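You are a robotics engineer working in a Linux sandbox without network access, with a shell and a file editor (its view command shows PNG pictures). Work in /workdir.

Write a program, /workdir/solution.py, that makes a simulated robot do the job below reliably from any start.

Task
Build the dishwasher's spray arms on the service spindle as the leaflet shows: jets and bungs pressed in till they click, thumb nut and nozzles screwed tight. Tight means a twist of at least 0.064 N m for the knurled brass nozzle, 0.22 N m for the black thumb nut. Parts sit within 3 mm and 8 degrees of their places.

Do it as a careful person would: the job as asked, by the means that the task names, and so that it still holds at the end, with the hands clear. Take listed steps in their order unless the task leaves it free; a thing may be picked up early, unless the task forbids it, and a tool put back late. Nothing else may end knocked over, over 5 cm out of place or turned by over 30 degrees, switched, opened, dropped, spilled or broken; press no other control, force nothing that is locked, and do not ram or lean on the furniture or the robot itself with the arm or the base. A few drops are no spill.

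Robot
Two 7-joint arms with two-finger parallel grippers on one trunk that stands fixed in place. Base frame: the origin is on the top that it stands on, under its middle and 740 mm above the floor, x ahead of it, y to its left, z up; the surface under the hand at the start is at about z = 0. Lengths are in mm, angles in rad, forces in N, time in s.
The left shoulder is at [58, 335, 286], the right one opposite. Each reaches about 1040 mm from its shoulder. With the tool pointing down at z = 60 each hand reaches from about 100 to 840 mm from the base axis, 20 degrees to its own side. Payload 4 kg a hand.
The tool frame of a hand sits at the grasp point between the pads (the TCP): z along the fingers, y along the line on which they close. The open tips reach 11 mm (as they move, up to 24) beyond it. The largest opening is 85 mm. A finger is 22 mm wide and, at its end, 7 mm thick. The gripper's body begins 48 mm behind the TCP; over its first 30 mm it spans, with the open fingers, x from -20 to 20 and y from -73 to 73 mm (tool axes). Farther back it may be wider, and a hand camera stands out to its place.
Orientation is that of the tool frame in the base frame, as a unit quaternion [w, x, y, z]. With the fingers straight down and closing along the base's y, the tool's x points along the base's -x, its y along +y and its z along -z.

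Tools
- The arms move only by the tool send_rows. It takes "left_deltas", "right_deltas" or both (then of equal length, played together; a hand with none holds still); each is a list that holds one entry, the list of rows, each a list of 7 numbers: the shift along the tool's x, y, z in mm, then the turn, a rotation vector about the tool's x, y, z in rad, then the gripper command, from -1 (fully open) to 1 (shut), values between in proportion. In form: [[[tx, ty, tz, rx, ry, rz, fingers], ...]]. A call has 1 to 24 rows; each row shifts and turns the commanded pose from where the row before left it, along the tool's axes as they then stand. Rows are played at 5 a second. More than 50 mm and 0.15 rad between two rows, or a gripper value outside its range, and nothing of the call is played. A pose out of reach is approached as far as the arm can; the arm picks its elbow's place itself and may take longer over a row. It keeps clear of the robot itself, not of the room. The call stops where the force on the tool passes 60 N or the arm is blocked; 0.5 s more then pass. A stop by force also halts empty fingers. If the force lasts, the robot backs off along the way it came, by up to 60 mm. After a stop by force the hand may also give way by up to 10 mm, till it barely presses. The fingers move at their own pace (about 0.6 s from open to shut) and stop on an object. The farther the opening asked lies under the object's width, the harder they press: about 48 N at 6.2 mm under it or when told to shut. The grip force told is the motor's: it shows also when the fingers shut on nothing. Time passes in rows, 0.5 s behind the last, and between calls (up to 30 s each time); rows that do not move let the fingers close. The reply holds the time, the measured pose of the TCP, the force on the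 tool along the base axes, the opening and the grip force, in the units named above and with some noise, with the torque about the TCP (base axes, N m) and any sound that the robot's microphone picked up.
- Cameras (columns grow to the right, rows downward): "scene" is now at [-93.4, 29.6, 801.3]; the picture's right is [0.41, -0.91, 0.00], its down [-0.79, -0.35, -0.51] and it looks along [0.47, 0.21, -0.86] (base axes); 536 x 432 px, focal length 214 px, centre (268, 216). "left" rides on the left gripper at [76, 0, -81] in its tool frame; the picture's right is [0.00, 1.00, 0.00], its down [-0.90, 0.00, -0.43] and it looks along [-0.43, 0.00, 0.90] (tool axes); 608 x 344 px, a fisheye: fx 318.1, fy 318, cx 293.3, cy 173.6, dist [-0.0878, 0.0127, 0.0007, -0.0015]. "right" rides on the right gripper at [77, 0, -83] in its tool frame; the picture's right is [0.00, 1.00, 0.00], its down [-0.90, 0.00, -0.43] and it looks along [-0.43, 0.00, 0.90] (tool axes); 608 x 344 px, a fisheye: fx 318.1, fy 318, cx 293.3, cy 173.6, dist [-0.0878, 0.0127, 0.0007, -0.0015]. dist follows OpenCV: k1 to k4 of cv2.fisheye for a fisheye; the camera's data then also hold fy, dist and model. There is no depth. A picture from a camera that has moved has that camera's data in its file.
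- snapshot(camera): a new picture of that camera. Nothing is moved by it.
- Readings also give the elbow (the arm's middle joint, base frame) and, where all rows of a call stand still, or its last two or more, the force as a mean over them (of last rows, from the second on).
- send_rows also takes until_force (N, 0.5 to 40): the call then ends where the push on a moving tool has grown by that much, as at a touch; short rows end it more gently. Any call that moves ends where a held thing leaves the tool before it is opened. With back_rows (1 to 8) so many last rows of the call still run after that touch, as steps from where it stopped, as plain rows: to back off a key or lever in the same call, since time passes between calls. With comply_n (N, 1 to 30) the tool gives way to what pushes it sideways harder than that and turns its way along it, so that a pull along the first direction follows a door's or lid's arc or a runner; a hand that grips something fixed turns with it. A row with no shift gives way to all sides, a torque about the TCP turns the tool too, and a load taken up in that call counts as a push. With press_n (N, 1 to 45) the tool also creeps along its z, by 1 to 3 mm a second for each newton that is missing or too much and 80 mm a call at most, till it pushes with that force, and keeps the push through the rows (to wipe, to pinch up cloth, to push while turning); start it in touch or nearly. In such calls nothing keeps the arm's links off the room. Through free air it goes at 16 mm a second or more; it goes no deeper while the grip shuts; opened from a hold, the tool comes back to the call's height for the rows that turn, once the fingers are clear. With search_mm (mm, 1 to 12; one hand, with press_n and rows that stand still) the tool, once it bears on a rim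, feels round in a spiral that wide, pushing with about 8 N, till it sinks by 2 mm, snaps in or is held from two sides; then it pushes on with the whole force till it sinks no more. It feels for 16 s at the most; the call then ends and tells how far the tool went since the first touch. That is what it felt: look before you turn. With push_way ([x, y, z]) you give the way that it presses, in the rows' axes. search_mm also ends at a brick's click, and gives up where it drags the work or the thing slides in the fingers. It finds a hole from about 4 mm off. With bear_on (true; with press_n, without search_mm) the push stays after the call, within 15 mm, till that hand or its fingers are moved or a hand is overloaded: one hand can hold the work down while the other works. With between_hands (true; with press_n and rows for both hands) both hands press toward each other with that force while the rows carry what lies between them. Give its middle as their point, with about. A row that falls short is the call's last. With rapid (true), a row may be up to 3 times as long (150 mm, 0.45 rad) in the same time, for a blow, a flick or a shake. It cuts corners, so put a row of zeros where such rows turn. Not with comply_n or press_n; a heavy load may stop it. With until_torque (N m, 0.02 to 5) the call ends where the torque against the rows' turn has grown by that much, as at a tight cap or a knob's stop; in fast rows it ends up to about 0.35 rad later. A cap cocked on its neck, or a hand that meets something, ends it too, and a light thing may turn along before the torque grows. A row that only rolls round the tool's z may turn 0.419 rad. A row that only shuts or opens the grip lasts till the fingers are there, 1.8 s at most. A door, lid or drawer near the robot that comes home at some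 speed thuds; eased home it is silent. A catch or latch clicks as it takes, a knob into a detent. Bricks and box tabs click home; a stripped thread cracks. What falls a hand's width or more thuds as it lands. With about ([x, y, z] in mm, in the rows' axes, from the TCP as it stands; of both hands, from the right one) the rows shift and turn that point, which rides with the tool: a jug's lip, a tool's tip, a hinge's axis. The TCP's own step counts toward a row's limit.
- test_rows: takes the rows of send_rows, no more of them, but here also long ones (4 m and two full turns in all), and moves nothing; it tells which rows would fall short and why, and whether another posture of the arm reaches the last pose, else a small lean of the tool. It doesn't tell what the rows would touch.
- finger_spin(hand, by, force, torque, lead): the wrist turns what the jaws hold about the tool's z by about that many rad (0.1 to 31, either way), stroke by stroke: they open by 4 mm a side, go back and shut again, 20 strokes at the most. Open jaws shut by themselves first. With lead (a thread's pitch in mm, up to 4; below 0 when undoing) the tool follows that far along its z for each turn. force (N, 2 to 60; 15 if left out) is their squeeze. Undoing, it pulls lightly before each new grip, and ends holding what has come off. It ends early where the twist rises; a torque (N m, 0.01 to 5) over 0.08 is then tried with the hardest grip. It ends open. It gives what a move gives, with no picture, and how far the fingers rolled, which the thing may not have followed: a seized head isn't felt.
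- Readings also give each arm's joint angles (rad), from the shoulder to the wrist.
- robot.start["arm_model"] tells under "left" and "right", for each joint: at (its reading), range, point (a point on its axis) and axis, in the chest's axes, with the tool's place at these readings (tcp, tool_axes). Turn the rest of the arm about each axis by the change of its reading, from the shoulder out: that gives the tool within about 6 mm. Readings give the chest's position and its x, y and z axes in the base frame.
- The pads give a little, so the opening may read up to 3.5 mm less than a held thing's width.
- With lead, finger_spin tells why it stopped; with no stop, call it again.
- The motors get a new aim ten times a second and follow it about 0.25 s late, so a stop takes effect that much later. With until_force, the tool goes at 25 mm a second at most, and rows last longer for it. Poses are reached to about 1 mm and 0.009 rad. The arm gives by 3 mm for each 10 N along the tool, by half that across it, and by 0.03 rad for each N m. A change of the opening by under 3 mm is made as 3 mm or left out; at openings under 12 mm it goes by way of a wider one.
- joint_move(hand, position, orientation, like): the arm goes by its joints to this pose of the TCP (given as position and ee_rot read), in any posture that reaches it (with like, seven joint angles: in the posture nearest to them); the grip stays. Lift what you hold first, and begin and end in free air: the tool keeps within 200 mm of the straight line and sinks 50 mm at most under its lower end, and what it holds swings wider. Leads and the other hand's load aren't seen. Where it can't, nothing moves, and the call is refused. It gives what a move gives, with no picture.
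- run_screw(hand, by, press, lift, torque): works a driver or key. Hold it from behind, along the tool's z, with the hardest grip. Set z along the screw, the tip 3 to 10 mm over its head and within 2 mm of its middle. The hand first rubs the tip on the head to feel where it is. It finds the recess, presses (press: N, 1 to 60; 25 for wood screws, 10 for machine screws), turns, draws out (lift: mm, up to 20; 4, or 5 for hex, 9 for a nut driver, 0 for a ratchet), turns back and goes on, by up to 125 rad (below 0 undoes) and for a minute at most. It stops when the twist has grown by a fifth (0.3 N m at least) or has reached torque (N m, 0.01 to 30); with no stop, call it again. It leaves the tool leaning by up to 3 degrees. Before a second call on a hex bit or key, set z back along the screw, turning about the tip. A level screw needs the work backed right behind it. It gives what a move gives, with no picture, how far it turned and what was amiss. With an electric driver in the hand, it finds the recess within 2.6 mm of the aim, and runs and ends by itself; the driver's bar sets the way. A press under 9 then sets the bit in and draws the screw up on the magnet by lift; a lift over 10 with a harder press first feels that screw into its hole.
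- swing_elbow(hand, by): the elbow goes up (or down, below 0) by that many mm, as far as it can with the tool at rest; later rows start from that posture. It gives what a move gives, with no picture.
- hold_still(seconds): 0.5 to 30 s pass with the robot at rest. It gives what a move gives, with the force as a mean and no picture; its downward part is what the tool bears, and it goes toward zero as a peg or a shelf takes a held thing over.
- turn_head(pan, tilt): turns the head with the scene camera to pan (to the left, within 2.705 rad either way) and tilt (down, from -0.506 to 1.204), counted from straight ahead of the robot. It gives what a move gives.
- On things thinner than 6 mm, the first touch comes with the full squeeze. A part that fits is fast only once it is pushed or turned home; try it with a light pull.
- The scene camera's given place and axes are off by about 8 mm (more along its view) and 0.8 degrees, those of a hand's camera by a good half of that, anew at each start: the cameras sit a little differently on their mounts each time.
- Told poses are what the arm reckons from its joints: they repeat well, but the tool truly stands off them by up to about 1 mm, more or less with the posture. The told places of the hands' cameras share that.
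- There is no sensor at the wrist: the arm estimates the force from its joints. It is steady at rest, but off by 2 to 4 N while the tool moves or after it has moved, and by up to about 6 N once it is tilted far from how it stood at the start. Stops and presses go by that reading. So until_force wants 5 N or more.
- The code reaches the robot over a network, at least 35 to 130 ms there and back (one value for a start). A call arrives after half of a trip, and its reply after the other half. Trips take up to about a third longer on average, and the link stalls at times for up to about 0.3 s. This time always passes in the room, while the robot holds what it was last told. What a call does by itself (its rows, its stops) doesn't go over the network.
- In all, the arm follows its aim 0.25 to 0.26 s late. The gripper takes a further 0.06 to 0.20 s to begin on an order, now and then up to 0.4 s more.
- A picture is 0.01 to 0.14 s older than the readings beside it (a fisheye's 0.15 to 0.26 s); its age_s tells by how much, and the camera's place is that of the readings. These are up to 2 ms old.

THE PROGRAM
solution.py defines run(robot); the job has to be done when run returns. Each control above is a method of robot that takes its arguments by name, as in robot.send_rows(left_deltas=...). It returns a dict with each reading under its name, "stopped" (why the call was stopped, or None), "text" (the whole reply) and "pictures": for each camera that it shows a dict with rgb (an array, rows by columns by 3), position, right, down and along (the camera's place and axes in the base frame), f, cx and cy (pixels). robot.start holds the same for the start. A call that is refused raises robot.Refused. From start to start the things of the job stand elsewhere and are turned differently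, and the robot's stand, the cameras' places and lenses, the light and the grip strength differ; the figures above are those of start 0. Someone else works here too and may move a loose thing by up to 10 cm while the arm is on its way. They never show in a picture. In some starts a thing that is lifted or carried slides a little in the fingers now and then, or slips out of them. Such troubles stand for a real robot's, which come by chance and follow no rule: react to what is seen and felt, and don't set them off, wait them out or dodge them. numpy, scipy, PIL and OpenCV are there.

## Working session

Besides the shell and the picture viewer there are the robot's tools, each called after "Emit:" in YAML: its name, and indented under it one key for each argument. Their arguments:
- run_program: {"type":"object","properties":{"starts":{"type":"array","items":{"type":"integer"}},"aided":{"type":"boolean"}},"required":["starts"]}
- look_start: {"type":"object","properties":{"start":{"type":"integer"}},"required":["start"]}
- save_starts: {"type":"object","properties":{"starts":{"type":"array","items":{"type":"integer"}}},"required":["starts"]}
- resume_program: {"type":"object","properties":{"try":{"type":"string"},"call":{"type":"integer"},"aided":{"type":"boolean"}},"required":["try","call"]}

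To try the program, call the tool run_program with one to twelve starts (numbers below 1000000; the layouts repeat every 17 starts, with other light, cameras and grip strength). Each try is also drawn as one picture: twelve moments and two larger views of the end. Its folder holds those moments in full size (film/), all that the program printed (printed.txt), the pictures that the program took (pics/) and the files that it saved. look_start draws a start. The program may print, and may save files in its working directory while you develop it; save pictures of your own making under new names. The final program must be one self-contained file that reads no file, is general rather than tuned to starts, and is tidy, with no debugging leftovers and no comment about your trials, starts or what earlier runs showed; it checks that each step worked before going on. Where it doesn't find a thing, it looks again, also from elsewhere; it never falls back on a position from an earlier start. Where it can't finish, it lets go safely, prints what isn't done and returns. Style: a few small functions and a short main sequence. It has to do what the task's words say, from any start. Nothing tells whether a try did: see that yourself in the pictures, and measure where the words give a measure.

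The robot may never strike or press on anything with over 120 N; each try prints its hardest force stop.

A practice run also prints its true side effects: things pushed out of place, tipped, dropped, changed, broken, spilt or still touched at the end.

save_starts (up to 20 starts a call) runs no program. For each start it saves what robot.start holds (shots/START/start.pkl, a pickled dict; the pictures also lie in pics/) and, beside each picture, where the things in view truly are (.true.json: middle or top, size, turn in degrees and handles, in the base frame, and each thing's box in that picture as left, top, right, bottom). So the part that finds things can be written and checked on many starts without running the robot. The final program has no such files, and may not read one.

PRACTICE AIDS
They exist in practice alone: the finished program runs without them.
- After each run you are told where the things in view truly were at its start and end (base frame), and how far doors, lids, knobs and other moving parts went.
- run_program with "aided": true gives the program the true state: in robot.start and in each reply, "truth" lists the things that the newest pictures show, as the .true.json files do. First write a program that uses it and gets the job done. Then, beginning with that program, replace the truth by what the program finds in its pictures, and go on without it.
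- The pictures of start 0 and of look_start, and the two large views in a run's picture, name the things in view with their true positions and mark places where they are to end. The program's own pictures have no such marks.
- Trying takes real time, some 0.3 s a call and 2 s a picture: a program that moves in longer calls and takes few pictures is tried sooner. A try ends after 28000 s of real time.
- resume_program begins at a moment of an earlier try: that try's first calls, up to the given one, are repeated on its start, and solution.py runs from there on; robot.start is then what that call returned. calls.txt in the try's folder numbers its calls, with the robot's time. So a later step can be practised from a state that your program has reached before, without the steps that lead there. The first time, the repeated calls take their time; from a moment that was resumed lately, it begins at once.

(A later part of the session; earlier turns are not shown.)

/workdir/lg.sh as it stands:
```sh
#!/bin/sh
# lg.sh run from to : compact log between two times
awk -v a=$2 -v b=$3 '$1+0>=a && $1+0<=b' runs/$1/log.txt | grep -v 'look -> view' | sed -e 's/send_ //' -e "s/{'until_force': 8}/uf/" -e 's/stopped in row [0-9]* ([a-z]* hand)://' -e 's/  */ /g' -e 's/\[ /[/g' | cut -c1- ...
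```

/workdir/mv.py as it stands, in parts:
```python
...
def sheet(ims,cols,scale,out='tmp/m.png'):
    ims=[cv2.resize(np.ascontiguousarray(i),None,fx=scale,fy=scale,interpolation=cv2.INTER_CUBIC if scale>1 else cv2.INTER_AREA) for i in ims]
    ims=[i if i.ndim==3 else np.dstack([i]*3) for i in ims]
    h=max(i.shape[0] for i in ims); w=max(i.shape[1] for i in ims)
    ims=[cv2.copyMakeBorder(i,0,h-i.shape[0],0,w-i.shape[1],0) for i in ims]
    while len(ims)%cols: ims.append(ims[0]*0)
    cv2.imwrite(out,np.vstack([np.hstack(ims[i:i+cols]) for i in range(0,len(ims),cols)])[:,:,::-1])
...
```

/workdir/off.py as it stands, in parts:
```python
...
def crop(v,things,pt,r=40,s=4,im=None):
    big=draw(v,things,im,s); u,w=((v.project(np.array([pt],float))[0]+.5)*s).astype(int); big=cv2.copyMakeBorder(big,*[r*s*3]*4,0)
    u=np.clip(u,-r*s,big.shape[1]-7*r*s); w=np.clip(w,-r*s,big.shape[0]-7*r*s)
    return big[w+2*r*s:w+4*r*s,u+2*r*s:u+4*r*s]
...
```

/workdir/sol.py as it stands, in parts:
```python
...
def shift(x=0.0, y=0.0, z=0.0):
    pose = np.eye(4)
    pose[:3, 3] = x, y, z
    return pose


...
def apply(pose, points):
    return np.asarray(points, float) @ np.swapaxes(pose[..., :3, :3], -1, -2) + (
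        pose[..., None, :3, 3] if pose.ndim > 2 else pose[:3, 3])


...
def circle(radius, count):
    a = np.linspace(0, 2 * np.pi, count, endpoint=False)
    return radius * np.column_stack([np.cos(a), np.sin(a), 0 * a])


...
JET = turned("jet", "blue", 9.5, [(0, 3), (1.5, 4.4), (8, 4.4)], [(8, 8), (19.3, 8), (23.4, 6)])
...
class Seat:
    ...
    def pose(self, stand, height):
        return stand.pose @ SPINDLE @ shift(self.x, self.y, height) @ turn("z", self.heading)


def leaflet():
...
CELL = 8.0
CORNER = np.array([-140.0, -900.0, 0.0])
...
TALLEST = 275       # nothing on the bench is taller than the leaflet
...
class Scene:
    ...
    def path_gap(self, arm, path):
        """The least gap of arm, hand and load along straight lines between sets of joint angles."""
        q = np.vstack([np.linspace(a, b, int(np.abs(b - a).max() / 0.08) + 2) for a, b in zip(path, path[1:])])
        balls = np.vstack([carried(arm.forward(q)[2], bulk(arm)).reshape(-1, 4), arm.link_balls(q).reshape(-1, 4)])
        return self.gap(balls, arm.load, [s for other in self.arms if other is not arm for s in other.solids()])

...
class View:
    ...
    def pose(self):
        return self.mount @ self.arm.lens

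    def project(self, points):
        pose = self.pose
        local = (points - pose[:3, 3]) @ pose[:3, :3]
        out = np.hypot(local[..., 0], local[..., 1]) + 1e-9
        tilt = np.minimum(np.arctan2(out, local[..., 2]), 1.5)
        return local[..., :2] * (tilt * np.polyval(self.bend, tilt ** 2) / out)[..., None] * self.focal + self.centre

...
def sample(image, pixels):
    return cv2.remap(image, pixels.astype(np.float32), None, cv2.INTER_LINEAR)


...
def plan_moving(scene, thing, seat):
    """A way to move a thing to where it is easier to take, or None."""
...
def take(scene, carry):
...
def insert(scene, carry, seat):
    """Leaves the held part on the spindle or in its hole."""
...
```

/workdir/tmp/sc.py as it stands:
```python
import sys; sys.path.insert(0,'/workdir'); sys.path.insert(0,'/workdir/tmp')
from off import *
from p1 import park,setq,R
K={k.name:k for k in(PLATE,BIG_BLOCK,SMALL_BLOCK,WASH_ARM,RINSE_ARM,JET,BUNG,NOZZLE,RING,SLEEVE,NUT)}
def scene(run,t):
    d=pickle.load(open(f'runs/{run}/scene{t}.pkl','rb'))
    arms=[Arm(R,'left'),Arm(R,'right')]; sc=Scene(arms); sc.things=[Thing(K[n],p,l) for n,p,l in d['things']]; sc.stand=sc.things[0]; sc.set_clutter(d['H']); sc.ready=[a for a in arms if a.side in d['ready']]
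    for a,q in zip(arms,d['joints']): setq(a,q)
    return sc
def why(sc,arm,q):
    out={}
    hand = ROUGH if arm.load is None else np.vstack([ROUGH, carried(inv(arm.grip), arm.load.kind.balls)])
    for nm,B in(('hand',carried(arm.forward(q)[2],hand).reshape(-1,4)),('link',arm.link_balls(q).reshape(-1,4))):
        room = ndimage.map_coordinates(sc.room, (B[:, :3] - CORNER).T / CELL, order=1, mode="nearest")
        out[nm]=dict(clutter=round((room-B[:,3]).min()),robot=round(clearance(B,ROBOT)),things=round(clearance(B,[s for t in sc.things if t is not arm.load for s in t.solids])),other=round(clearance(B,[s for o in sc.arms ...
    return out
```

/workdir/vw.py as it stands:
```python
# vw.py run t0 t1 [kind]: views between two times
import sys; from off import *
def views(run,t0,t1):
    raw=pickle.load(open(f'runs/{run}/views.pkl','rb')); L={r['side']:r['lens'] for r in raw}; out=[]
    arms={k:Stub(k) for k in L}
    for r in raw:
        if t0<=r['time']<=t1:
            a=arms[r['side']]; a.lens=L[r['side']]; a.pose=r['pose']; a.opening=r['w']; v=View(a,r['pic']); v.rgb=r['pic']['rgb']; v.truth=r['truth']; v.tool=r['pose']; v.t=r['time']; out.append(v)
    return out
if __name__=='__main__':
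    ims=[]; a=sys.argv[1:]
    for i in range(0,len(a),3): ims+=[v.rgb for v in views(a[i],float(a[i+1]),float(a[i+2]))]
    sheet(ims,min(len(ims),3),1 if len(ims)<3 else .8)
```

```bash
cd /workdir; cat > tmp/hm.py <<'E'
# height map picture of a scene
from sc import *
def hm(sc,pts=(),s=5):
    H=np.clip(sc.heights/TALLEST*255,0,255).astype(np.uint8); im=cv2.applyColorMap(cv2.resize(H,None,fx=s,fy=s,interpolation=cv2.INTER_NEAREST),cv2.COLORMAP_VIRIDIS)[...,::-1].copy()
    px=lambda p:(int(((p[1]-CORNER[1])/CELL+.5)*s),int(((p[0]-CORNER[0])/CELL+.5)*s))
    for t in sc.things:
        c=apply(t.pose,np.vstack(t.kind.pieces)); cv2.polylines(im,[cv2.convexHull(np.array([px(p) for p in c]))],True,(255,255,255))
    for p in pts: cv2.circle(im,px(p),4,(255,0,0),-1)
    for x in range(0,900,100): cv2.putText(im,str(x),(0,px([x,0])[1]),0,.4,(255,0,0))
    for y in range(-800,1200,200): cv2.putText(im,str(y),(px([0,y])[0],12),0,.4,(255,0,0))
    return im
E
cat > tmp/q6.py <<'E'
from hm import *
sc=scene('037_start111',517); arm=sc.arms[0]
seat=leaflet()[7]; th=[t for t in sc.things if t.kind is JET and t.loose][0]
sc.margin=0; c=plan_moving(sc,th,seat); sc.margin=4
print(c.take.top[:3,3],c.take.joints, arm.joints)
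for q in (arm.joints,c.take.joints): print(sc.path_gap(arm,[q,q]), why(sc,arm,np.array([q])))
sheet([hm(sc,[c.take.top[:3,3],arm.pose[:3,3]])],1,1)
E
python3 tmp/q6.py
```

```text
[563.6  952.91 168.67] [-1.24  0.98 -0.25  1.22 -1.1   0.52  1.72] [-0.76  1.04  0.24  0.34  0.02  1.64 -1.01]
30.0 {'hand': {'clutter': 47, 'robot': 30, 'things': 30, 'other': 30}, 'link': {'clutter': 89, 'robot': 30, 'things': 30, 'other': 30}}
-1.676133368862562 {'hand': {'clutter': 2, 'robot': 30, 'things': 30, 'other': 30}, 'link': {'clutter': 123, 'robot': 30, 'things': 30, 'other': 30}}
```

View /workdir/tmp/m.png

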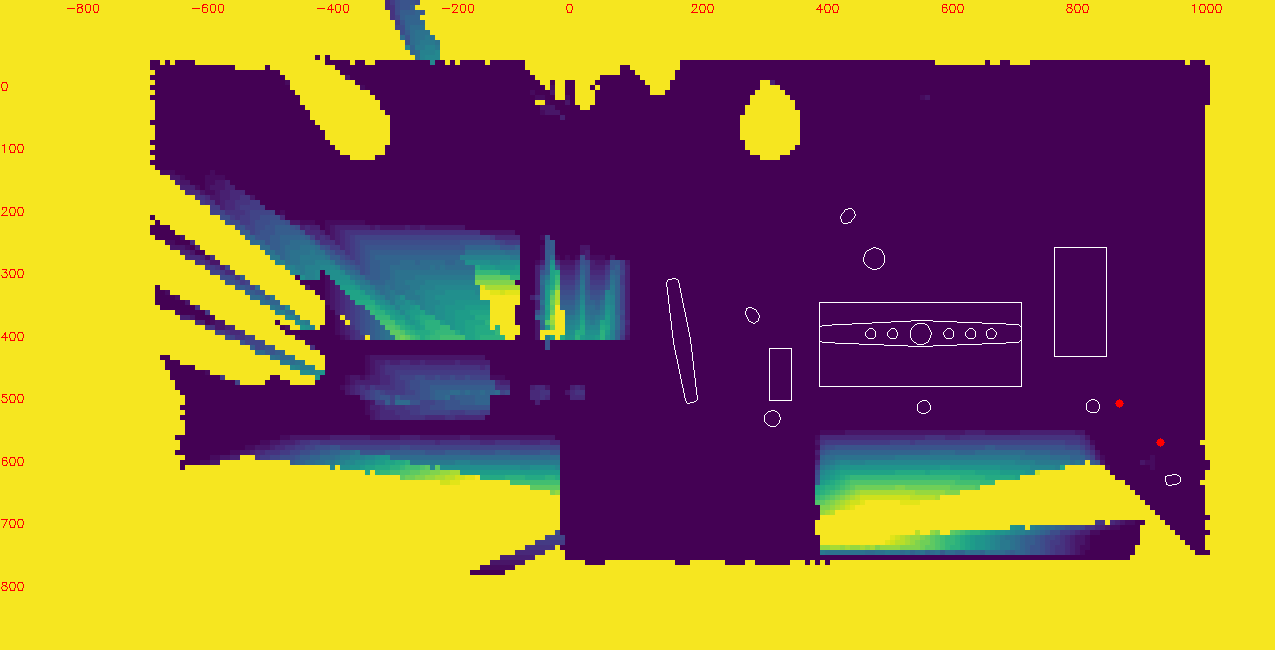

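```bash
cd /workdir; ls runs/037_start111/ runs/037_start111/film | head -30 | tr '\n' ' '; python3 - <<'E'
import sys; sys.path.insert(0,'/workdir')
from vw import *
ims=[]
for run in ('037_start111','037_start100','037_start108'):
    V=views(run,0,60); ims+=[V[1].rgb,V[2].rgb,V[3].rgb]
sheet(ims,3,.75)
E
```

```text
runs/037_start111/: calls.txt film film.png log.txt pics printed.txt scene498.pkl scene517.pkl scene521.pkl scene525.pkl scene529.pkl scene532.pkl scene536.pkl scene540.pkl scene544.pkl scene548.pkl scene551.pkl scene555.pkl solution.py views.pkl  runs/037_start111/film: 00_0s.png 01_27s.png 02_71s.png 03_88s.png 04_115s.png 05_148s.png 06_188s.png 
```

View /workdir/tmp/m.png

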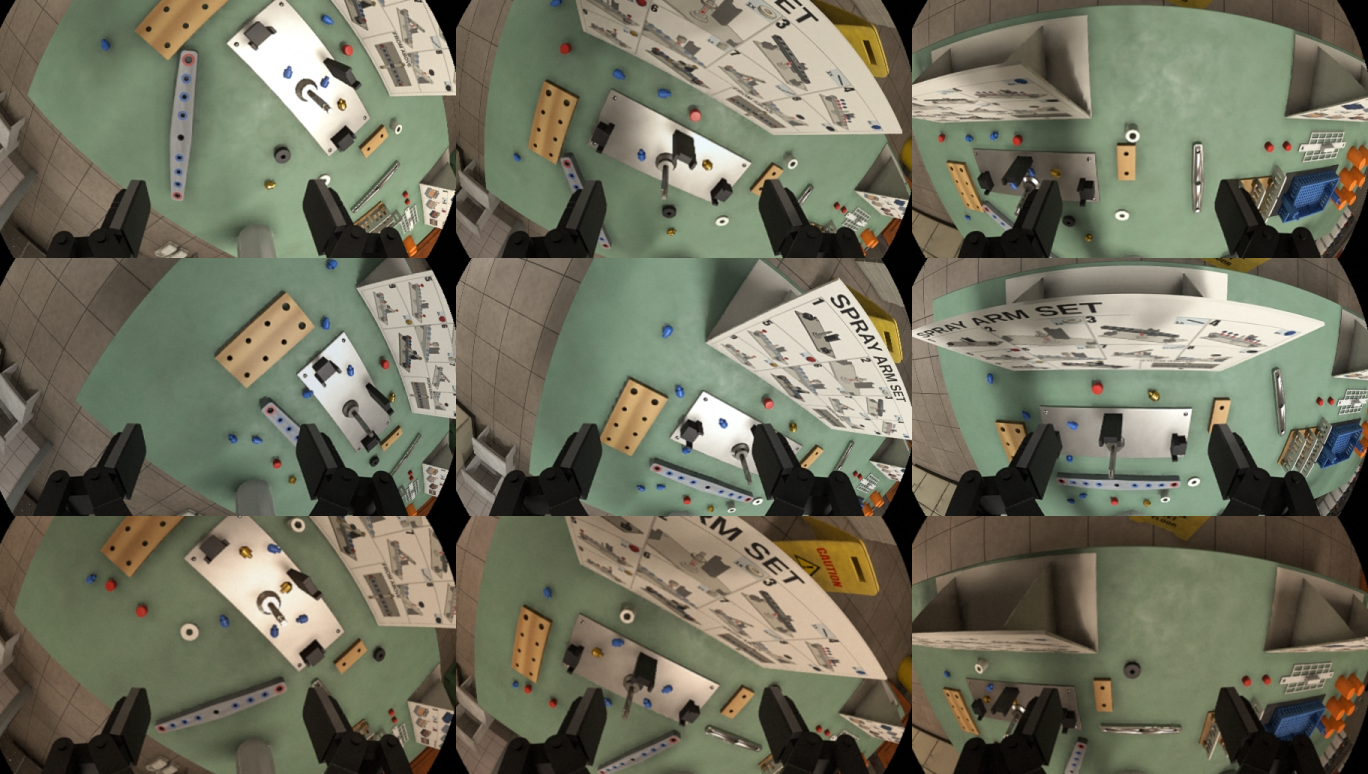

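View /workdir/runs/037_start111/film.png

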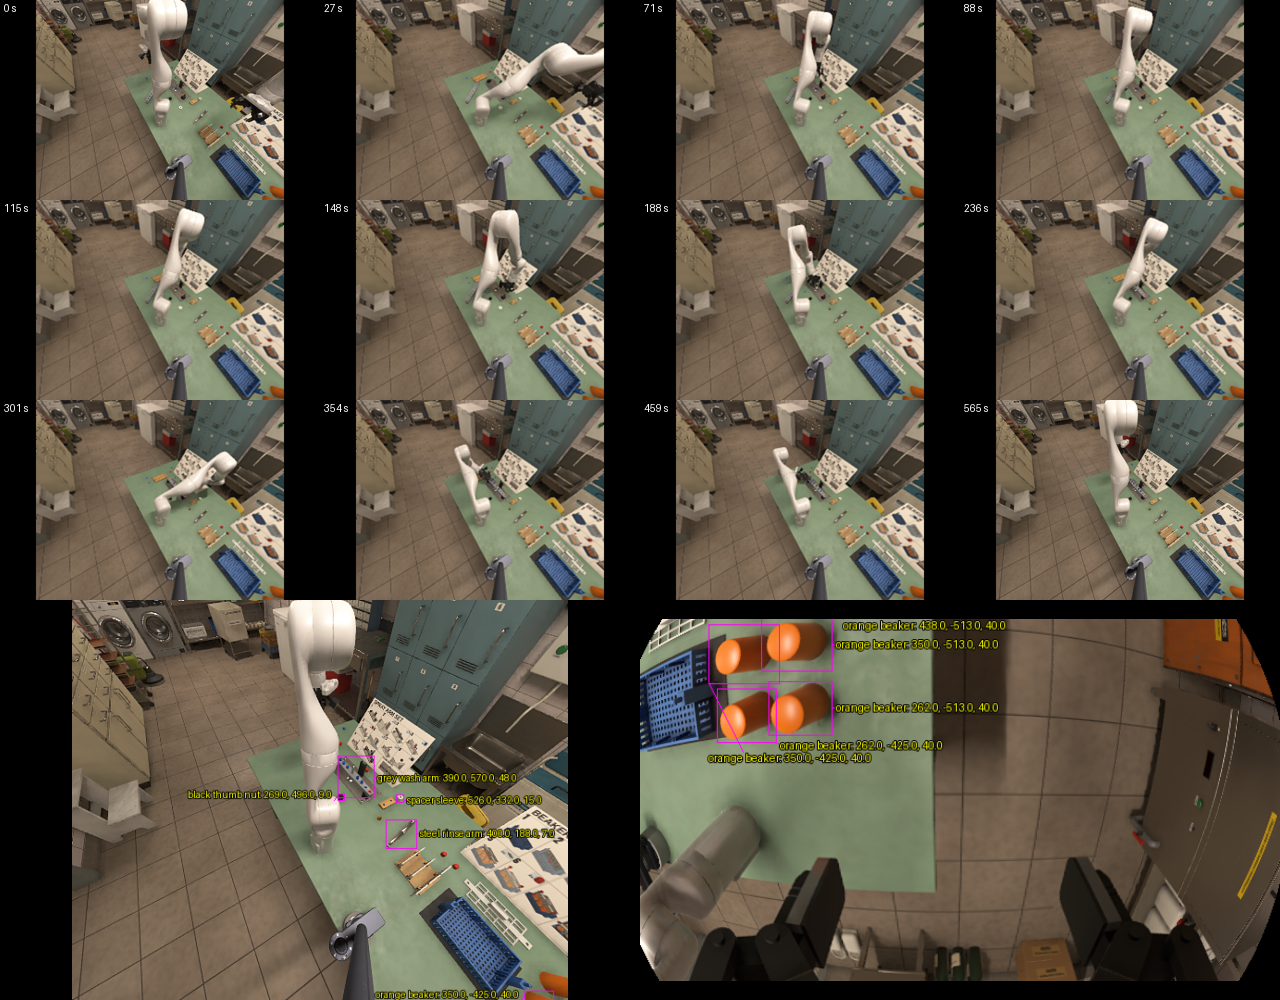

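```bash
cd /workdir; ./lg.sh 037_start109 1335 1385 170 | head -40; echo; ./lg.sh 037_start105 165 330 210 | grep -v "joint" | head -70
```

```text
 1336.4 #557 joint r [239.9 -699.9 339.7] F [1.4 -0.3 -0.2] w 33.2 g0 
 1340.8 #558 joint l [502.8 251.9 248.7] F [-0.7 0.4 0.8] w 48.8 g0 
 1344.6 #559 joint l [90.1 -169.5 178.8] F [-0.2 -0.9 0.4] w 48.8 g0 
 1346.2 #560 l [90.1 -169.1 71.8] F [-2.7 -0.6 -0.4] w 25.6 g0 
 1346.2 !! SETBACK the nozzle does not lie as it did
 1348.1 #562 l [90.4 -169.8 83.6] F [-1.8 -1.4 -2. ] w 25.6 g0 
 1350.2 #563 l [90. -169.5 177.8] F [-1.3 -1.5 -2.1] w 25.6 g0 
 1350.2 seek ('nozzle', array([99.5, -163.3, 9.4]))
 1352.8 #564 l [90.1 -169.9 227.6] F [-0.8 -0.6 -2.5] w 85.2 g0 
 1352.8 !! SETBACK no free way for the left arm
 1352.8 seek ('nozzle', array([99.5, -163.3, 9.4]))
 1354.9 #565 l [89.9 -169.6 278.1] F [-2.4 -1.5 -3.1] w 85.2 g0 
 1354.9 !! SETBACK no free way for the left arm
 1354.9 seek ('nozzle', array([99.5, -163.3, 9.4]))
 1356.4 #566 l [90.1 -169.7 277.7] F [-2.2 -1.4 -3.2] w 85.2 g0 
 1356.4 !! SETBACK no free way for the left arm
 1356.4 seek ('nozzle', array([99.5, -163.3, 9.4]))
 1358.0 #567 l [90.1 -169.7 277.7] F [-2.5 -1.6 -3.2] w 85.2 g0 
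 1358.0 !! SETBACK no free way for the left arm
 1358.0 seek ('nozzle', array([99.5, -163.3, 9.4]))
 1361.5 #568 joint l [103.2 -158.7 299.4] F [-1.4 0. -1.1] w 85.2 g0 
 1365.1 #569 joint l [143.2 -158.7 188.6] F [-2.7 -1.4 0.3] w 85.2 g0 
 1365.9 #570 l [143. -158.8 188.3] F [-2.6 -1.5 0.4] w 85.2 g0 
 1368.6 #572 joint l [145.6 -161.2 265.8] F [-3.2 0.3 0.3] w 85.2 g0 
 1375.8 #573 joint l [65. -189.2 291.3] F [-0.2 -0.6 -0.6] w 85.2 g0 
 1377.4 #574 joint l [64.6 -189.8 211.4] F [-1.7 -0.1 1.9] w 85.2 g0 
 1378.2 #575 l [64.5 -189.9 211.3] F [-1.6 -0.1 1.7] w 85.2 g0 
 1378.2 seek -> nozzle [99.2 -163.9 9.4] tilt 90 hd -144.5 score 0.91 (1.5s)
 1378.2 fit_part ('nozzle', -83, 0)
 1378.2 plan_building -> nozzle [99.2 -163.9 9.4] tilt 90 hd -144.5 by left tilt 21/69 grip 0.0 cost 3.6/1.1 spare 14/14 to [266. 35.6 126.4] (1.1s)
 1378.2 take [111.4 -155.3 27.8]
 1382.7 #577 joint l [67.3 -196.6 286. ] F [-2.6 -0.3 -0.9] w 85.2 g0 

 165.7 #74 r uf [387.3 76.5 55. ] F [-1.7 -1.2 5.6] w 34.0 g46 
 166.7 #75 r [387.4 76.4 52.9] F [-1.5 0. 1.6] w 48.3 g0 
 167.9 #76 r [387.3 76.7 65. ] F [-2.5 1.2 -1.3] w 48.3 g0 
 169.5 #77 r [386.8 76.8 173.5] F [-1.2 0.4 -0.1] w 48.3 g0 
 169.5 fit_part ('wash arm', 0, 0)
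 169.5 plan_building -> wash arm [170. 115.8 11. ] tilt 0 hd -60.2 by right tilt 0/0 grip 0.7 cost 0.9/0.9 spare 14/14 to [389.3 109.8 63.3] (0.4s)
 169.5 take [150.2 150.5 26.3]
 173.9 #79 r [149.8 150.4 71.3] F [0.2 0. 1.2] w 55.7 g0 
 173.9 close_look -> wash arm [170. 115.6 10.9] tilt 0 hd -60.1 moved [-0.1 -0.2 -0.1] (0.0s)
 175.3 #81 r [150.2 149.4 53.8] F [-1.7 1.2 2.3] w 55.7 g0 
 177.3 #82 r uf [150.3 150.7 25.9] F [1.1 0.3 1.9] w 55.7 g0 
 178.3 #83 r [150.4 150.7 27.1] F [-0.1 -0.2 1.1] w 39.6 g3 
 179.3 #84 r [150.4 150.6 27.2] F [-0.2 -0.5 1.6] w 39.1 g21 
 180.3 #85 r [150.3 150.8 27.2] F [-0.4 -0.4 3.9] w 39.1 g46 
 181.3 #86 r [150.1 150.5 38.2] F [-0.3 -0.3 -2.9] w 39.1 g46 
 182.3 #87 r [150.2 151. 66.9] F [-0.6 0.3 -2.8] w 39.1 g47 
 182.3 insert ('wash arm', 0, 0, array([389.3, 109.8, 63.3]))
 188.0 #92 r [389.8 109.8 153.6] F [-1.1 1.1 -0.2] w 39.1 g45 
 188.8 #93 r [389.7 109.8 153.9] F [-1. 1.1 -0.2] w 39.1 g45 
 190.3 #94 r uf [389.3 109.7 147.1] F [-0.5 1.8 -0.8] w 39.1 g45 FORCE
 191.5 #95 r uf [389.7 110. 146.8] F [-1. 1.3 1.1] w 39.1 g45 FORCE
 200.4 #96 r {'press_n': 12, 'search_mm': 7} [389. 113.9 114.5] F [0.9 0.3 0.7] w 39.1 g46 the right tool went since the first touch: [-0.8, 3.7, -32.1] | it sank and bears again, or is held from two sides; the
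 201.6 #97 r uf [388.9 113.9 114.5] F [0.9 0.2 1. ] w 39.1 g46 FORCE
 211.5 #98 r {'press_n': 12, 'search_mm': 7} [390.3 113.9 111.4] F [0. 0.8 0.7] w 39.1 g45 the right tool went since the first touch: [1.5, 0.0, -3.3] | it sank and bears again, or is held from two sides; the c
 212.7 #99 r uf [390.3 113.9 111.2] F [-0.3 0.3 0.9] w 39.1 g45 FORCE
 212.7 !! SETBACK the wash arm does not go down
 213.9 #100 r [390.3 114.1 123.5] F [0.5 0.4 -3. ] w 39.1 g45 
 215.1 #101 r [390.5 113.6 177.9] F [0.5 0.3 -1.7] w 39.1 g46 
 215.1 put_down [150.2 150.5 26.3]
 220.9 #106 r [151. 150.5 44. ] F [-1.8 0.9 1. ] w 39.1 g46 
 222.5 #107 r uf [150.4 151.5 27.9] F [-0.5 1.1 5.5] w 39.1 g46 
 223.3 #108 r uf [150.3 151.5 27.9] F [-0.5 1.1 9.4] w 39.1 g45 
 224.9 #109 r [150.3 151.1 27.7] F [-1. 0.4 2. ] w 55.2 g0 
 226.1 #110 r [150.3 149.6 35.1] F [-0.5 1.1 -0.1] w 55.2 g0 
 228.1 #111 r [149.7 149.7 170.5] F [-0.2 1.5 1. ] w 55.2 g0 
 228.1 seek ('wash arm', array([170. , 115.8, 11. ]))
 230.8 #113 r [137.6 146.6 200.4] F [0.1 1.7 -0.7] w 85.1 g0 
 237.3 #116 r [212. 128. 188.7] F [-1. 0.5 1. ] w 85.1 g0 
 237.3 seek -> wash arm [170.9 113.8 10.8] tilt 0 hd -60.2 score 0.76 (1.6s)
 237.3 fit_part ('wash arm', 0, 0)
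 237.3 plan_building -> wash arm [170.9 113.8 10.8] tilt 0 hd -60.2 by right tilt 0/0 grip 0.7 cost 0.8/0.9 spare 14/14 to [389.3 29.8 63.3] (0.3s)
 237.3 take [190.8 79.1 26.2]
 246.5 #119 r [191.2 79. 71.1] F [1.2 1.5 1.2] w 55.2 g0 
 246.5 close_look -> wash arm [171.2 114. 10.8] tilt 0 hd -60.1 moved [0.3 0.2 -0.1] (0.0s)
 247.9 #121 r [190.9 78.5 54.1] F [2.9 2.8 1. ] w 55.2 g0 
 249.9 #122 r uf [192. 79.9 26.4] F [0.7 1.2 0. ] w 55.2 g0 
 250.9 #123 r [192.1 79.9 26.4] F [0.4 1.3 0.2] w 39.6 g5 
 251.9 #124 r [192.1 79.9 26.5] F [0.6 1.3 0.3] w 39.6 g22 
 252.9 #125 r [192. 79.8 26.5] F [0.3 1.1 0.5] w 39.6 g46 
 253.9 #126 r [192. 80.2 38.4] F [1.1 -0.3 -1.9] w 39.6 g46 
 254.9 #127 r [191.9 80.4 67.6] F [0.1 0.7 -1.6] w 39.6 g46 
 254.9 insert ('wash arm', 0, 0, array([389.3, 29.8, 63.3]))
 257.5 !! SETBACK the wash arm slipped
 258.7 #130 r [291.6 70. 149.2] F [0.6 1.5 -1.7] w 0.0 g38 
 259.7 #131 r [292.2 69.7 179.1] F [0.6 2.3 -1.5] w 0.0 g39 
 259.7 seek ('wash arm', array([281.2, 108.9, 121.2]))
 262.5 #133 r [255.3 145.6 199.5] F [3.3 0.3 0.9] w 84.9 g0 
 270.0 #136 r [326. 114.4 200.1] F [0.4 0.7 0.5] w 84.9 g0 
 279.9 #139 r [179.6 100.6 211.2] F [2. 0.4 0.4] w 84.9 g0 
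 289.3 #142 r [251.8 81.6 211.5] F [0.7 1.9 -0.4] w 84.9 g0 
 293.2 #144 r [251. 81.9 261.8] F [1.1 0.4 -1. ] w 84.9 g0 
 293.2 !! SETBACK no free way for the right arm
 293.2 seek ('wash arm', array([281.2, 108.9, 121.2]))
 300.8 #146 r [248.9 137.9 188.6] F [-0.8 1.4 -0.6] w 84.9 g0 
 308.2 #149 r [325.4 114.9 200.2] F [0.9 2.2 0.6] w 84.9 g0 
 318.9 #152 r [174.4 94.6 211.2] F [3.8 1.8 0.3] w 84.9 g0 
 327.0 #155 r [249.5 86.8 188.1] F [1.2 0.3 1.5] w 84.9 g0 
 327.0 seek -> wash arm [301.2 114.5 10.9] tilt 180 hd -81.6 score 0.82 (3.8s)
 327.0 fit_part ('wash arm', 0, 0)
 327.0 plan_building -> None (0.0s)
```

```bash
cd /workdir; ./lg.sh 037_start100 1436 1760 215 | grep -v "joint" | awk '$1>1455' | cut -c1-215 | sed -n 1,200p | grep -v "g0 $" | head -75
```

```text
 1458.3 close_look -> nozzle [214.7 66.3 9.3] tilt 90 hd -147.2 moved [0.2 1. -0. ] (0.2s)
 1463.3 #608 r [226.7 74.1 26.8] F [-0.6 0.8 -0.1] w 18.9 g18 
 1464.3 #609 r [226.8 74.2 39.1] F [-0.4 0.2 -1.2] w 18.9 g18 
 1465.6 #610 r [227.1 73.9 78.2] F [-0.3 0.4 -1.5] w 16.5 g0 the held thing left the tool; the commanded pose is now the measured one
 1465.6 !! SETBACK the nozzle slipped
 1468.3 seek ('nozzle', array([214.6, 65.8, 59.8]))
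 1514.8 seek -> nozzle [255.3 92.9 9.4] tilt 90 hd 47.3 score 0.75 (1.5s)
 1514.8 fit_part ('nozzle', -83, 0)
 1514.8 plan_building -> nozzle [255.3 92.9 9.4] tilt 90 hd 47.3 by left tilt 21/69 grip 0.0 cost 1.5/0.5 spare 14/14 to [310.7 388.5 126.4] (1.1s)
 1514.8 take [245.2 82. 27.8]
 1533.2 close_look -> nozzle [255.2 93.5 9.4] tilt 90 hd 48.8 moved [-0. 0.5 -0. ] (0.2s)
 1538.3 #639 l [245.7 82.2 28.7] F [0.9 0. -1.8] w 18.9 g20 
 1539.3 #640 l [245.4 82.1 40.8] F [1.7 -1.2 -1.8] w 18.9 g19 
 1540.3 #641 l [245.2 82.3 77.4] F [2. -0.2 -2. ] w 18.9 g19 
 1540.3 insert ('nozzle', -83, 0, array([310.7, 388.5, 126.4]))
 1551.7 #646 l [310.8 388.2 139.4] F [1.5 0. -0.2] w 18.9 g19 
 1553.3 #648 l [310.7 388.3 139.6] F [1.9 0.5 -0.9] w 18.9 g51 
 1555.1 #649 l uf [310.6 388.8 127.5] F [1.6 1.6 -0.1] w 18.9 g52 FORCE
 1556.2 #650 l uf [310.5 388.7 127.6] F [2.8 1.6 0.4] w 18.9 g52 FORCE
 1573.5 #651 l {'press_n': 12, 'search_mm': 7} [307.5 390.2 127.3] F [-0.4 -2.3 6.8] w 18.9 g51 the left tool went since the first touch: [-3.1, 1.4, -0.2]
 1574.6 #652 l uf [308.1 391. 127.5] F [-0.3 -0.7 0.3] w 18.9 g52 FORCE
 1577.8 screw_tight ('nozzle', -83, 0)
 1590.8 #660 l [307.6 370.4 132.4] F [-0.4 -0.8 -0.7] w 21.3 g52 
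 1655.1 #661 finge l {'by': 25, 'force': 15, 'lead': 1, 'torque': 0.15} [307.3 370.8 134. ] F [0.4 -1.2 -0.9] w 31.2 g0 fingers rolled: 16.755 | strokes: 6
 1725.3 #662 finge l {'by': 25, 'force': 15, 'lead': 1, 'torque': 0.15} [307.3 370.8 136.2] F [0.9 -0.6 -2.7] w 32.4 g0 fingers rolled: 15.708 | strokes: 6
 1728.4 !! SETBACK the nozzle does not screw tight
 1728.4 fit_part ('nozzle', -83, 0)
 1728.4 screw_tight ('nozzle', -83, 0)
 1740.9 #669 l [307.7 370.3 131.6] F [0.3 -1.5 -0.3] w 21.9 g52 
 1742.3 !! SETBACK the nozzle is not on its thread
 1744.9 seek ('nozzle', array([307.5, 370.4, 111.5]))
```

```bash
cd /workdir; grep "SETBACK\|seek ->\|plan_" runs/037_start100/log.txt | awk '$1>1700' | cut -c1-150; python3 - <<'E'
import sys; sys.path.insert(0,'/workdir')
from vw import *
V=views('037_start100',1530,1553); W=views('037_start100',1744,1760)
N=shift(307,370,99)
ims=[crop(V[0],[],[255,93,9],55,3), crop(V[1],[],apply(V[1].tool,[0,0,15]),55,3)]+[crop(v,[],[307,370,112],55,3) for v in W[:2]]
W=views('037_start100',1744,3560); W.sort(key=lambda v:np.linalg.norm(v.pose[:3,3]-[307,370,112]))
ims+=[crop(v,[],[307,370,112],55,3) for v in W if sample(v.seen,v.project(np.array([[[307,370,112.]]])))[0,0]][:24:6]
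sheet(ims,4,1)
E
```

```text
 1728.4 !! SETBACK the nozzle does not screw tight
 1742.3 !! SETBACK the nozzle is not on its thread
 1967.4 !! SETBACK a nozzle is not to be found
 2194.1 !! SETBACK a nozzle is not to be found
 2402.1 seek -> nozzle [345.2 272.2  17.4] tilt 90 hd 144.2 score 0.55  (4.0s)
 2402.1 plan_building -> None (1.0s)
 2402.1 plan_moving -> nozzle [345.2 272.2  17.4] tilt 90 hd 144.2 by right tilt 19/19 grip 2.0 cost 3.2/7.0 spare 14/14 to [211.2  81.5  30.9] (6.0s)
 2425.8 !! SETBACK the nozzle does not lie as it did
 2657.0 !! SETBACK a nozzle is not to be found
 2877.8 seek -> nozzle [348.6 295.6  17.4] tilt 90 hd 177.0 score 0.49  (4.9s)
 2877.8 plan_building -> None (1.0s)
 2877.8 plan_moving -> nozzle [348.6 295.6  17.4] tilt 90 hd 177.0 by left tilt 12/12 grip 1.2 cost 3.9/7.3 spare 7/14 to [394.2  69.2  29. ] (6.9s)
 2899.3 !! SETBACK the fingers missed the nozzle
 3122.0 !! SETBACK a nozzle is not to be found
 3333.2 seek -> nozzle [346.  478.6  17.4] tilt 90 hd -138.2 score 0.56  (4.3s)
 3333.2 plan_building -> None (1.0s)
 3333.2 plan_moving -> nozzle [346.  478.6  17.4] tilt 90 hd -138.2 by left tilt 0/0 grip 2.7 cost 4.2/10.2 spare 14/14 to [206.2 731.8  25.3] (5.5s)
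 3350.7 !! SETBACK the nozzle does not lie as it did
 3558.9 !! SETBACK a nozzle is not to be found
```

View /workdir/tmp/m.png

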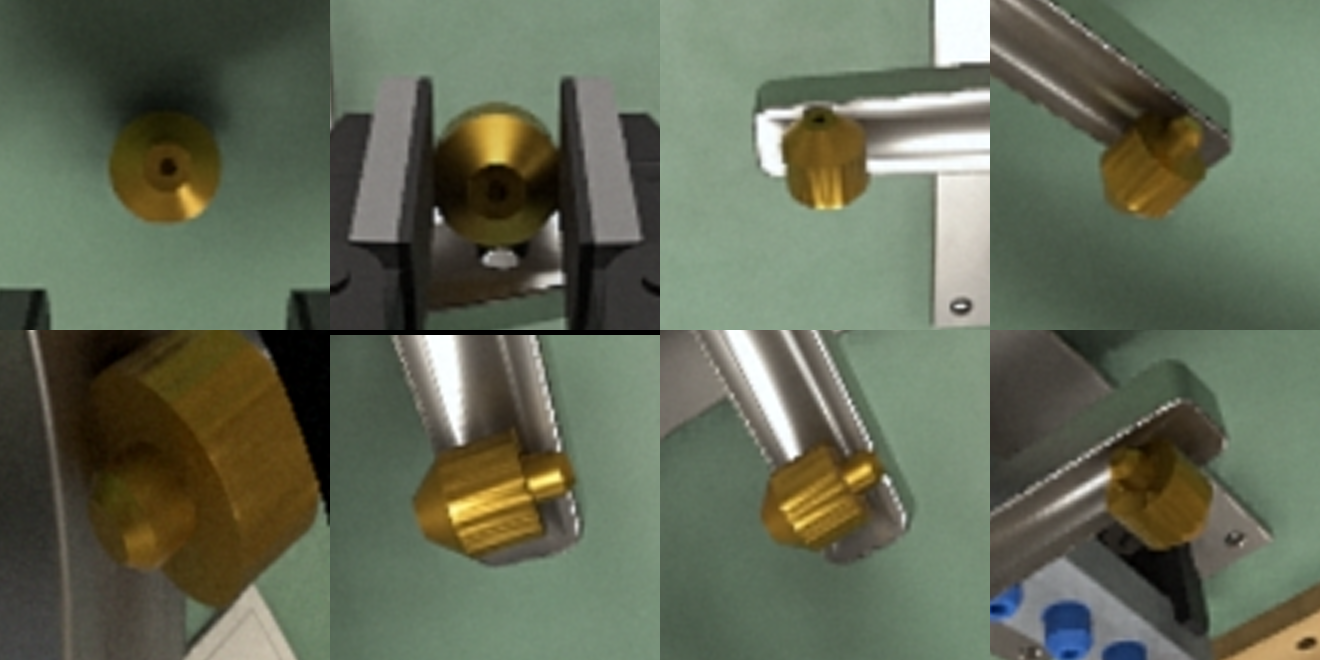

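```bash
cd /workdir; ./lg.sh 037_start103 915 960 215 | grep -v "joint" | grep -v "g0 $" | head -24; echo; grep "SETBACK\|seek ->\|plan_\|close_look" runs/037_start110/log.txt | awk '$1>500 && $1<790' | grep -v None | cut -c1-170;  grep "SETBACK\|seek ->\|plan_\|close_look" runs/037_start101/log.txt | awk '$1>760 && $1<900' | cut -c1-170
```

```text
 915.6 #466 r [318.1 -40.7 68.2] F [0.3 -0.4 -1.6] w 32.7 g17 
 915.6 insert ('thumb nut', 0, 0, array([389.5, 170.3, 139.1]))
 924.4 #471 r [389.3 171. 156.3] F [-0.5 -0.7 -0.9] w 32.7 g16 
 925.4 #472 r [389. 170.6 155.4] F [-0.3 0.7 -0.7] w 32.7 g44 
 927.1 #473 r uf [389.9 170.6 146.5] F [-0.6 -0.2 -0.1] w 32.7 g44 FORCE
 928.3 #474 r uf [389.8 170.7 146.5] F [-1.3 -0.6 0.3] w 32.7 g44 FORCE
 945.5 #475 r {'press_n': 12, 'search_mm': 7} [396.4 169.4 146.5] F [-1.6 3.7 6.9] w 32.7 g44 the right tool went since the first touch: [6.4, -1.5, 0.0]
 946.7 #476 r uf [396.3 169.3 146.4] F [-0.4 1. 0.1] w 32.7 g44 FORCE
 946.7 !! SETBACK the thumb nut does not go down
 947.7 #477 r [396.1 169.2 159.1] F [-0.7 -1.4 -2.6] w 32.7 g44 
 948.5 #478 r [395.8 168.6 178.1] F [0.2 -0.7 -2.2] w 32.7 g45 
 948.5 put_down [317.5 -40.9 27.1]
 957.2 #483 r [317.9 -40.2 44.9] F [-1.4 0. 0.8] w 32.7 g44 
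 958.8 #484 r uf [317.3 -41.3 27.9] F [-2.6 -2.3 4.5] w 32.7 g44 

  505.9 plan_moving -> jet [257.7 170.7  11.3] tilt 73 hd -163.6 by right tilt 13/16 grip 1.4 cost 1.7/3.3 spare 14/14 to [243.5  56.2  30.5] (2.1s)
  512.3 close_look -> jet [256.5 170.7  11.3] tilt 73 hd -157.7 moved [-1.2 -0.  -0. ]  (0.3s)
  520.0 !! SETBACK the fingers missed the jet
  551.3 seek -> jet [257.5 171.4   8. ] tilt 90 hd -161.7 score 0.82  (1.2s)
  551.3 plan_moving -> jet [512.   99.7   8. ] tilt 90 hd 136.5 by right tilt 10/10 grip 0.2 cost 0.4/2.0 spare 14/14 to [239.4  62.   27. ] (1.8s)
  559.8 close_look -> jet [512.3  99.2   8. ] tilt 90 hd 135.4 moved [ 0.3 -0.5 -0. ]  (0.3s)
  578.9 plan_building -> jet [240.  61.   8.] tilt 90 hd 120.0 by left tilt 21/69 grip 0.0 cost 0.4/0.4 spare 14/14 to [405.9  96.7  79.4] (1.0s)
  599.4 close_look -> jet [238.4  60.6   8. ] tilt 90 hd 120.1 moved [-1.6 -0.4 -0. ]  (0.1s)
  639.4 plan_moving -> jet [257.5 171.4   8. ] tilt 90 hd -161.7 by left tilt 15/15 grip 1.5 cost 2.4/3.2 spare 7/14 to [251.6 -59.   27.2] (2.7s)
  647.7 close_look -> jet [256.2 171.8   8. ] tilt 90 hd -158.1 moved [-1.3  0.4 -0. ]  (0.2s)
  652.2 !! SETBACK the fingers do not get round the jet
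  665.2 seek -> jet [256.7 171.3   8. ] tilt 90 hd -158.9 score 0.81  (0.7s)
  665.2 plan_moving -> jet [256.7 171.3   8. ] tilt 90 hd -158.9 by left tilt 15/15 grip 1.5 cost 2.6/3.2 spare 7/14 to [251.6 -59.   27.2] (2.8s)
  673.0 close_look -> jet [256.6 171.5   8. ] tilt 90 hd -157.0 moved [-0.2  0.2 -0. ]  (0.0s)
  677.7 !! SETBACK the fingers do not get round the jet
  695.6 seek -> jet [256.9 171.7   8.1] tilt 90 hd -158.2 score 0.79  (0.7s)
  695.6 plan_moving -> jet [256.9 171.7   8.1] tilt 90 hd -158.2 by left tilt 30/30 grip 2.8 cost 3.1/6.1 spare 14/14 to [239.6 -64.7  27.5] (3.5s)
  704.1 close_look -> jet [255.9 171.    8. ] tilt 90 hd -156.7 moved [-1.  -0.7 -0. ]  (0.0s)
  725.0 plan_building -> jet [240. -59.   8.] tilt 90 hd -150.0 by right tilt 10/80 grip 0.0 cost 0.8/0.5 spare 14/14 to [ 403.3 -156.6   75.5] (1.1s)
  741.4 !! SETBACK the jet does not lie as it did
  757.0 seek -> jet [239.7 -69.2   8. ] tilt 90 hd -94.0 score 0.82  (0.7s)
  757.0 plan_building -> jet [239.7 -69.2   8. ] tilt 90 hd -94.0 by right tilt 10/80 grip 0.0 cost 1.0/1.6 spare 14/14 to [ 403.3 -156.6   75.5] (1.1s)
  764.9 close_look -> jet [240.4 -70.    8. ] tilt 90 hd -93.4 moved [ 0.7 -0.8 -0. ]  (0.2s)
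  761.1 plan_building -> spacer sleeve [ 201.8 -126.6   15. ] tilt 0 hd 150.7 by left tilt 0/0 grip 0.0 cost 0.3/0.1 spare 14/14 to [390.  170.1  94.8] (3.5s)
  767.8 close_look -> spacer sleeve [ 201.4 -128.    15. ] tilt 0 hd 65.3 moved [-0.4 -1.4  0. ]  (0.1s)
  777.8 !! SETBACK the spacer sleeve slipped
  792.6 seek -> spacer sleeve [353.1  93.5  12.5] tilt 90 hd -104.0 score 0.71  (0.7s)
  792.6 plan_building -> None (1.5s)
  792.6 plan_moving -> None (14.5s)
  792.6 plan_moving -> None (14.8s)
  792.6 plan_moving -> None (14.2s)
  792.6 plan_moving -> None (14.2s)
  792.6 !! SETBACK no hand gets at the spacer sleeve
  874.5 seek -> spacer sleeve [354.2  84.8  20.5] tilt 90 hd -108.1 score 0.70  (2.9s)
  874.5 plan_building -> None (1.4s)
  874.5 plan_moving -> spacer sleeve [354.2  84.8  20.5] tilt 90 hd -108.1 by left tilt 15/15 grip 3.0 cost 4.1/5.3 spare 14/14 to [280.4 -15.9  26. ] (15.5s)
  897.2 close_look -> spacer sleeve [352.4  86.4  20.5] tilt 90 hd -99.2 moved [-1.8  1.6 -0. ]  (0.1s)
```

```bash
cd /workdir; ./lg.sh 037_start110 512 521 150 | grep -v joint;  ./lg.sh 037_start110 647 653 150 | grep -v joint; cat > tmp/q7.py <<'E'
from hm import *
from vw import views
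sc=scene('037_start110',652); th=[(t.kind,t.pose) for t in sc.things if np.linalg.norm(t.middle-[257,171,8])<130]
print([(k.name,p[:3,3].round(1)) for k,p in th])
V=views('037_start110',512,513)+views('037_start110',645,705)
sheet([crop(v,th,[257,171,8],55,3) for v in V][:8],4,1)
E
python3 tmp/q7.py
```

```text
 512.3 #279 r [256.7 165.6 78.3] F [-0.2 0.9 0.9] w 30.0 g0 
 512.3 close_look -> jet [256.5 170.7 11.3] tilt 73 hd -157.7 moved [-1.2 -0. -0. ] (0.3s)
 513.7 #281 r [254.9 165.1 64.1] F [0.6 1.2 0.8] w 30.0 g0 
 515.9 #282 r uf [254.7 166. 35.8] F [-0.9 0. 3.7] w 30.0 g1 
 517.0 #283 r [253.8 168.2 37.7] F [-3.8 0.3 7.8] w 14.8 g4 
 518.9 #284 r [254.3 167. 41.5] F [1.7 0.5 1.7] w 10.0 g0 the held thing left the tool; the commanded pose is now the measured one
 520.0 #285 r [254.4 166.9 41.3] F [1.8 0.8 0.8] w 30.0 g0 
 520.0 !! SETBACK the fingers missed the jet
 647.7 #350 l [261.1 160.9 71.1] F [-4. -0.1 0.5] w 30.8 g0 
 647.7 close_look -> jet [256.2 171.8 8. ] tilt 90 hd -158.1 moved [-1.3 0.4 -0. ] (0.2s)
 649.0 #352 l [260.8 161.6 56.7] F [-3.7 -2. -0.1] w 30.8 g0 
 651.1 #353 l uf [260.8 161. 34.2] F [-3.5 -0.7 1.6] w 30.8 g0 FORCE
 652.2 #354 l uf [260.8 160.6 34.1] F [-3.1 -0.3 1. ] w 30.8 g0 FORCE
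 652.2 !! SETBACK the fingers do not get round the jet
[('big block', array([339.7, 227.9,   0.2])), ('jet', array([245.3, 167.5,   8. ]))]
```

View /workdir/tmp/m.png

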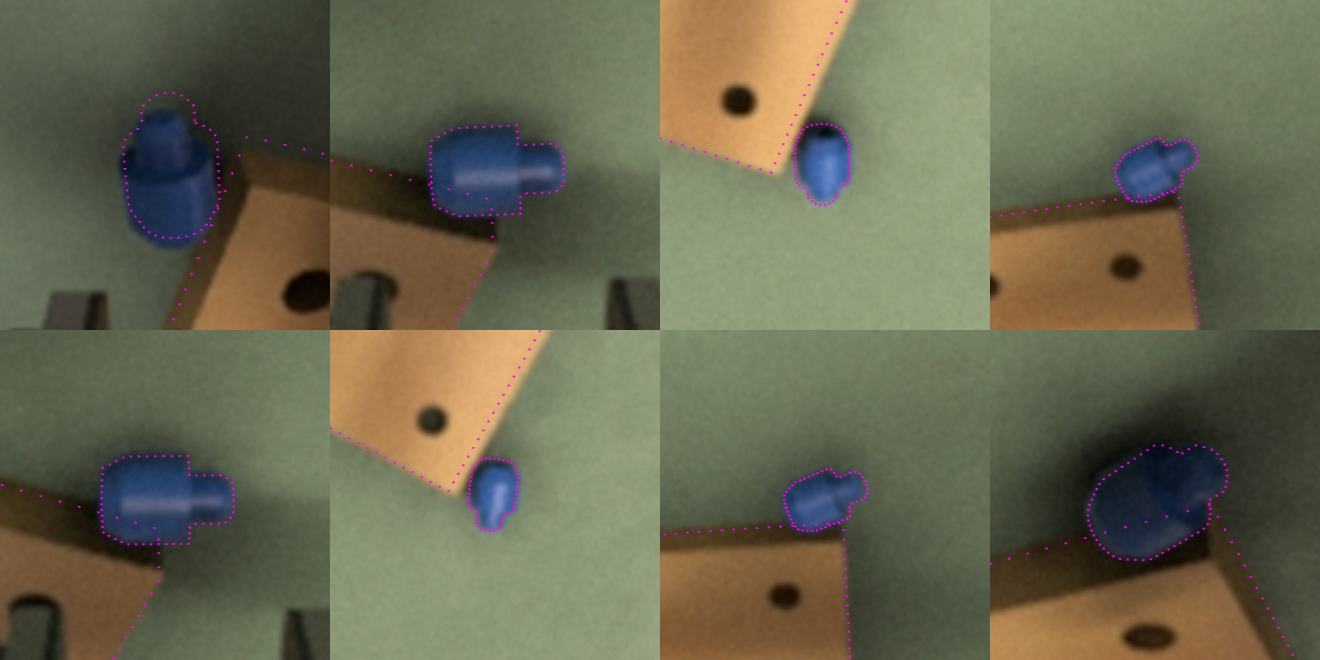

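```bash
cd /workdir; cat tmp/ins.py | head -30; python3 tmp/ins.py "wash arm" '03[37]*' | cut -c1-200 | tail -26; grep -h -A12 "screw_tight ('" runs/037*/log.txt | grep -B1 "finge" | grep "send_.*g[45]" | sed 's/.* w //' | cut -c1-4 | sort | uniq -c | tr '\n' ';'
```

```text
import sys,re,glob
kind=sys.argv[1]
for r in sorted(sum([glob.glob('runs/'+p) for p in sys.argv[2:]],[])):
    try: L=open(r+'/log.txt').read().split('\n')
    except: continue
    for i,l in enumerate(L):
        if f"insert ('{kind}'" in l:
            g=[float(x) for x in re.findall(r'array\(\[(.*)\]\)',l)[0].split(',')]; out=[]
            for m in L[i+1:i+30]:
                if 'SETBACK' in m: out.append('!!'+m.split('SETBACK')[1]); break
                if re.search(r'press_home|screw_tight|fit_part',m): break
                if 'until_force' in m or 'search_mm' in m:
                    p=[float(x) for x in re.findall(r'\} \[([^\]]*)\] F',m)[0].split()]
                    s='%s(%.1f %.1f %.1f)'%('S' if 'search' in m else 'L',p[0]-g[0],p[1]-g[1],p[2]-g[2])
                    if 'search' in m: s+='*' if 'sank' in m else '-'
                    out.append(s)
            print(r[5:],l.split()[0],' '.join(out))
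033_start46 262.4 L(-0.3 0.6 0.2)
033_start47 197.1 L(0.4 0.0 -0.1)
033_start51 230.6 L(1.3 0.2 0.1)
033_start55 208.1 L(0.1 0.9 -0.2)
033_start57 277.1 L(-0.5 -0.5 64.4) L(-0.7 -0.4 63.2) L(-0.6 0.6 61.7) L(0.6 0.8 49.6) S(4.3 0.6 43.6)* L(4.6 0.5 42.9) S(7.5 0.7 13.1)* L(7.3 0.6 13.1) S(9.2 -0.6 13.0)- L(11.2 -0.9 12.9) !! the wash
033_start57 386.3 L(-0.7 1.1 65.1) L(-0.6 1.5 65.1) S(-2.8 3.5 53.6)* L(-2.5 3.3 49.9) L(-2.5 3.3 49.8) S(-4.8 2.5 13.2)* L(-4.9 2.5 13.2) S(-3.2 3.9 13.1)* L(-3.2 3.9 13.1) !! the wash arm does not g
033_start57 483.7 L(-0.6 0.9 65.2) L(-0.5 1.0 65.0) S(0.9 2.8 0.0)* L(0.9 2.8 0.0)
033_start66 223.9 L(0.6 0.7 -0.1)
037_start100 223.2 L(0.3 -0.1 82.9) L(0.5 0.8 82.9) S(1.3 -4.5 66.2)* L(0.2 -2.6 67.0) S(-1.2 -3.3 1.3)* L(-1.1 -3.1 1.2)
037_start101 251.0 L(0.0 -0.2 0.1)
037_start102 230.8 L(0.6 -0.8 0.2)
037_start103 329.2 L(0.5 -0.4 -1.2)
037_start104 213.9 L(0.6 0.3 0.3)
037_start105 182.3 L(0.0 -0.1 83.8) L(0.4 0.2 83.5) S(-0.3 4.1 51.2)* L(-0.4 4.1 51.2) S(1.0 4.1 48.1)* L(1.0 4.1 47.9) !! the wash arm does not go down
037_start105 254.9 !! the wash arm slipped
037_start106 250.8 L(0.1 0.2 0.3) L(0.4 0.2 0.4)
037_start107 158.6 L(0.1 0.6 -0.7)
037_start108 276.6 L(0.0 -0.7 0.8) L(0.4 -0.6 0.7)
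037_start109 264.5 L(0.1 0.0 65.8) L(0.3 -1.1 24.3) L(0.1 -1.3 9.1) L(0.4 -1.0 3.6)
037_start110 231.2 L(-0.3 -0.4 67.0) L(-0.4 -0.3 67.0) S(0.3 -1.5 1.7)* L(0.5 -1.4 1.7)
037_start111 209.6 L(-0.5 0.2 -0.5)
     12 18.8;      7 18.9;      1 21.3;      4 32.8;      1 33.2;      1 33.5;      2 33.6;      1 33.9;      1 34.0;
```

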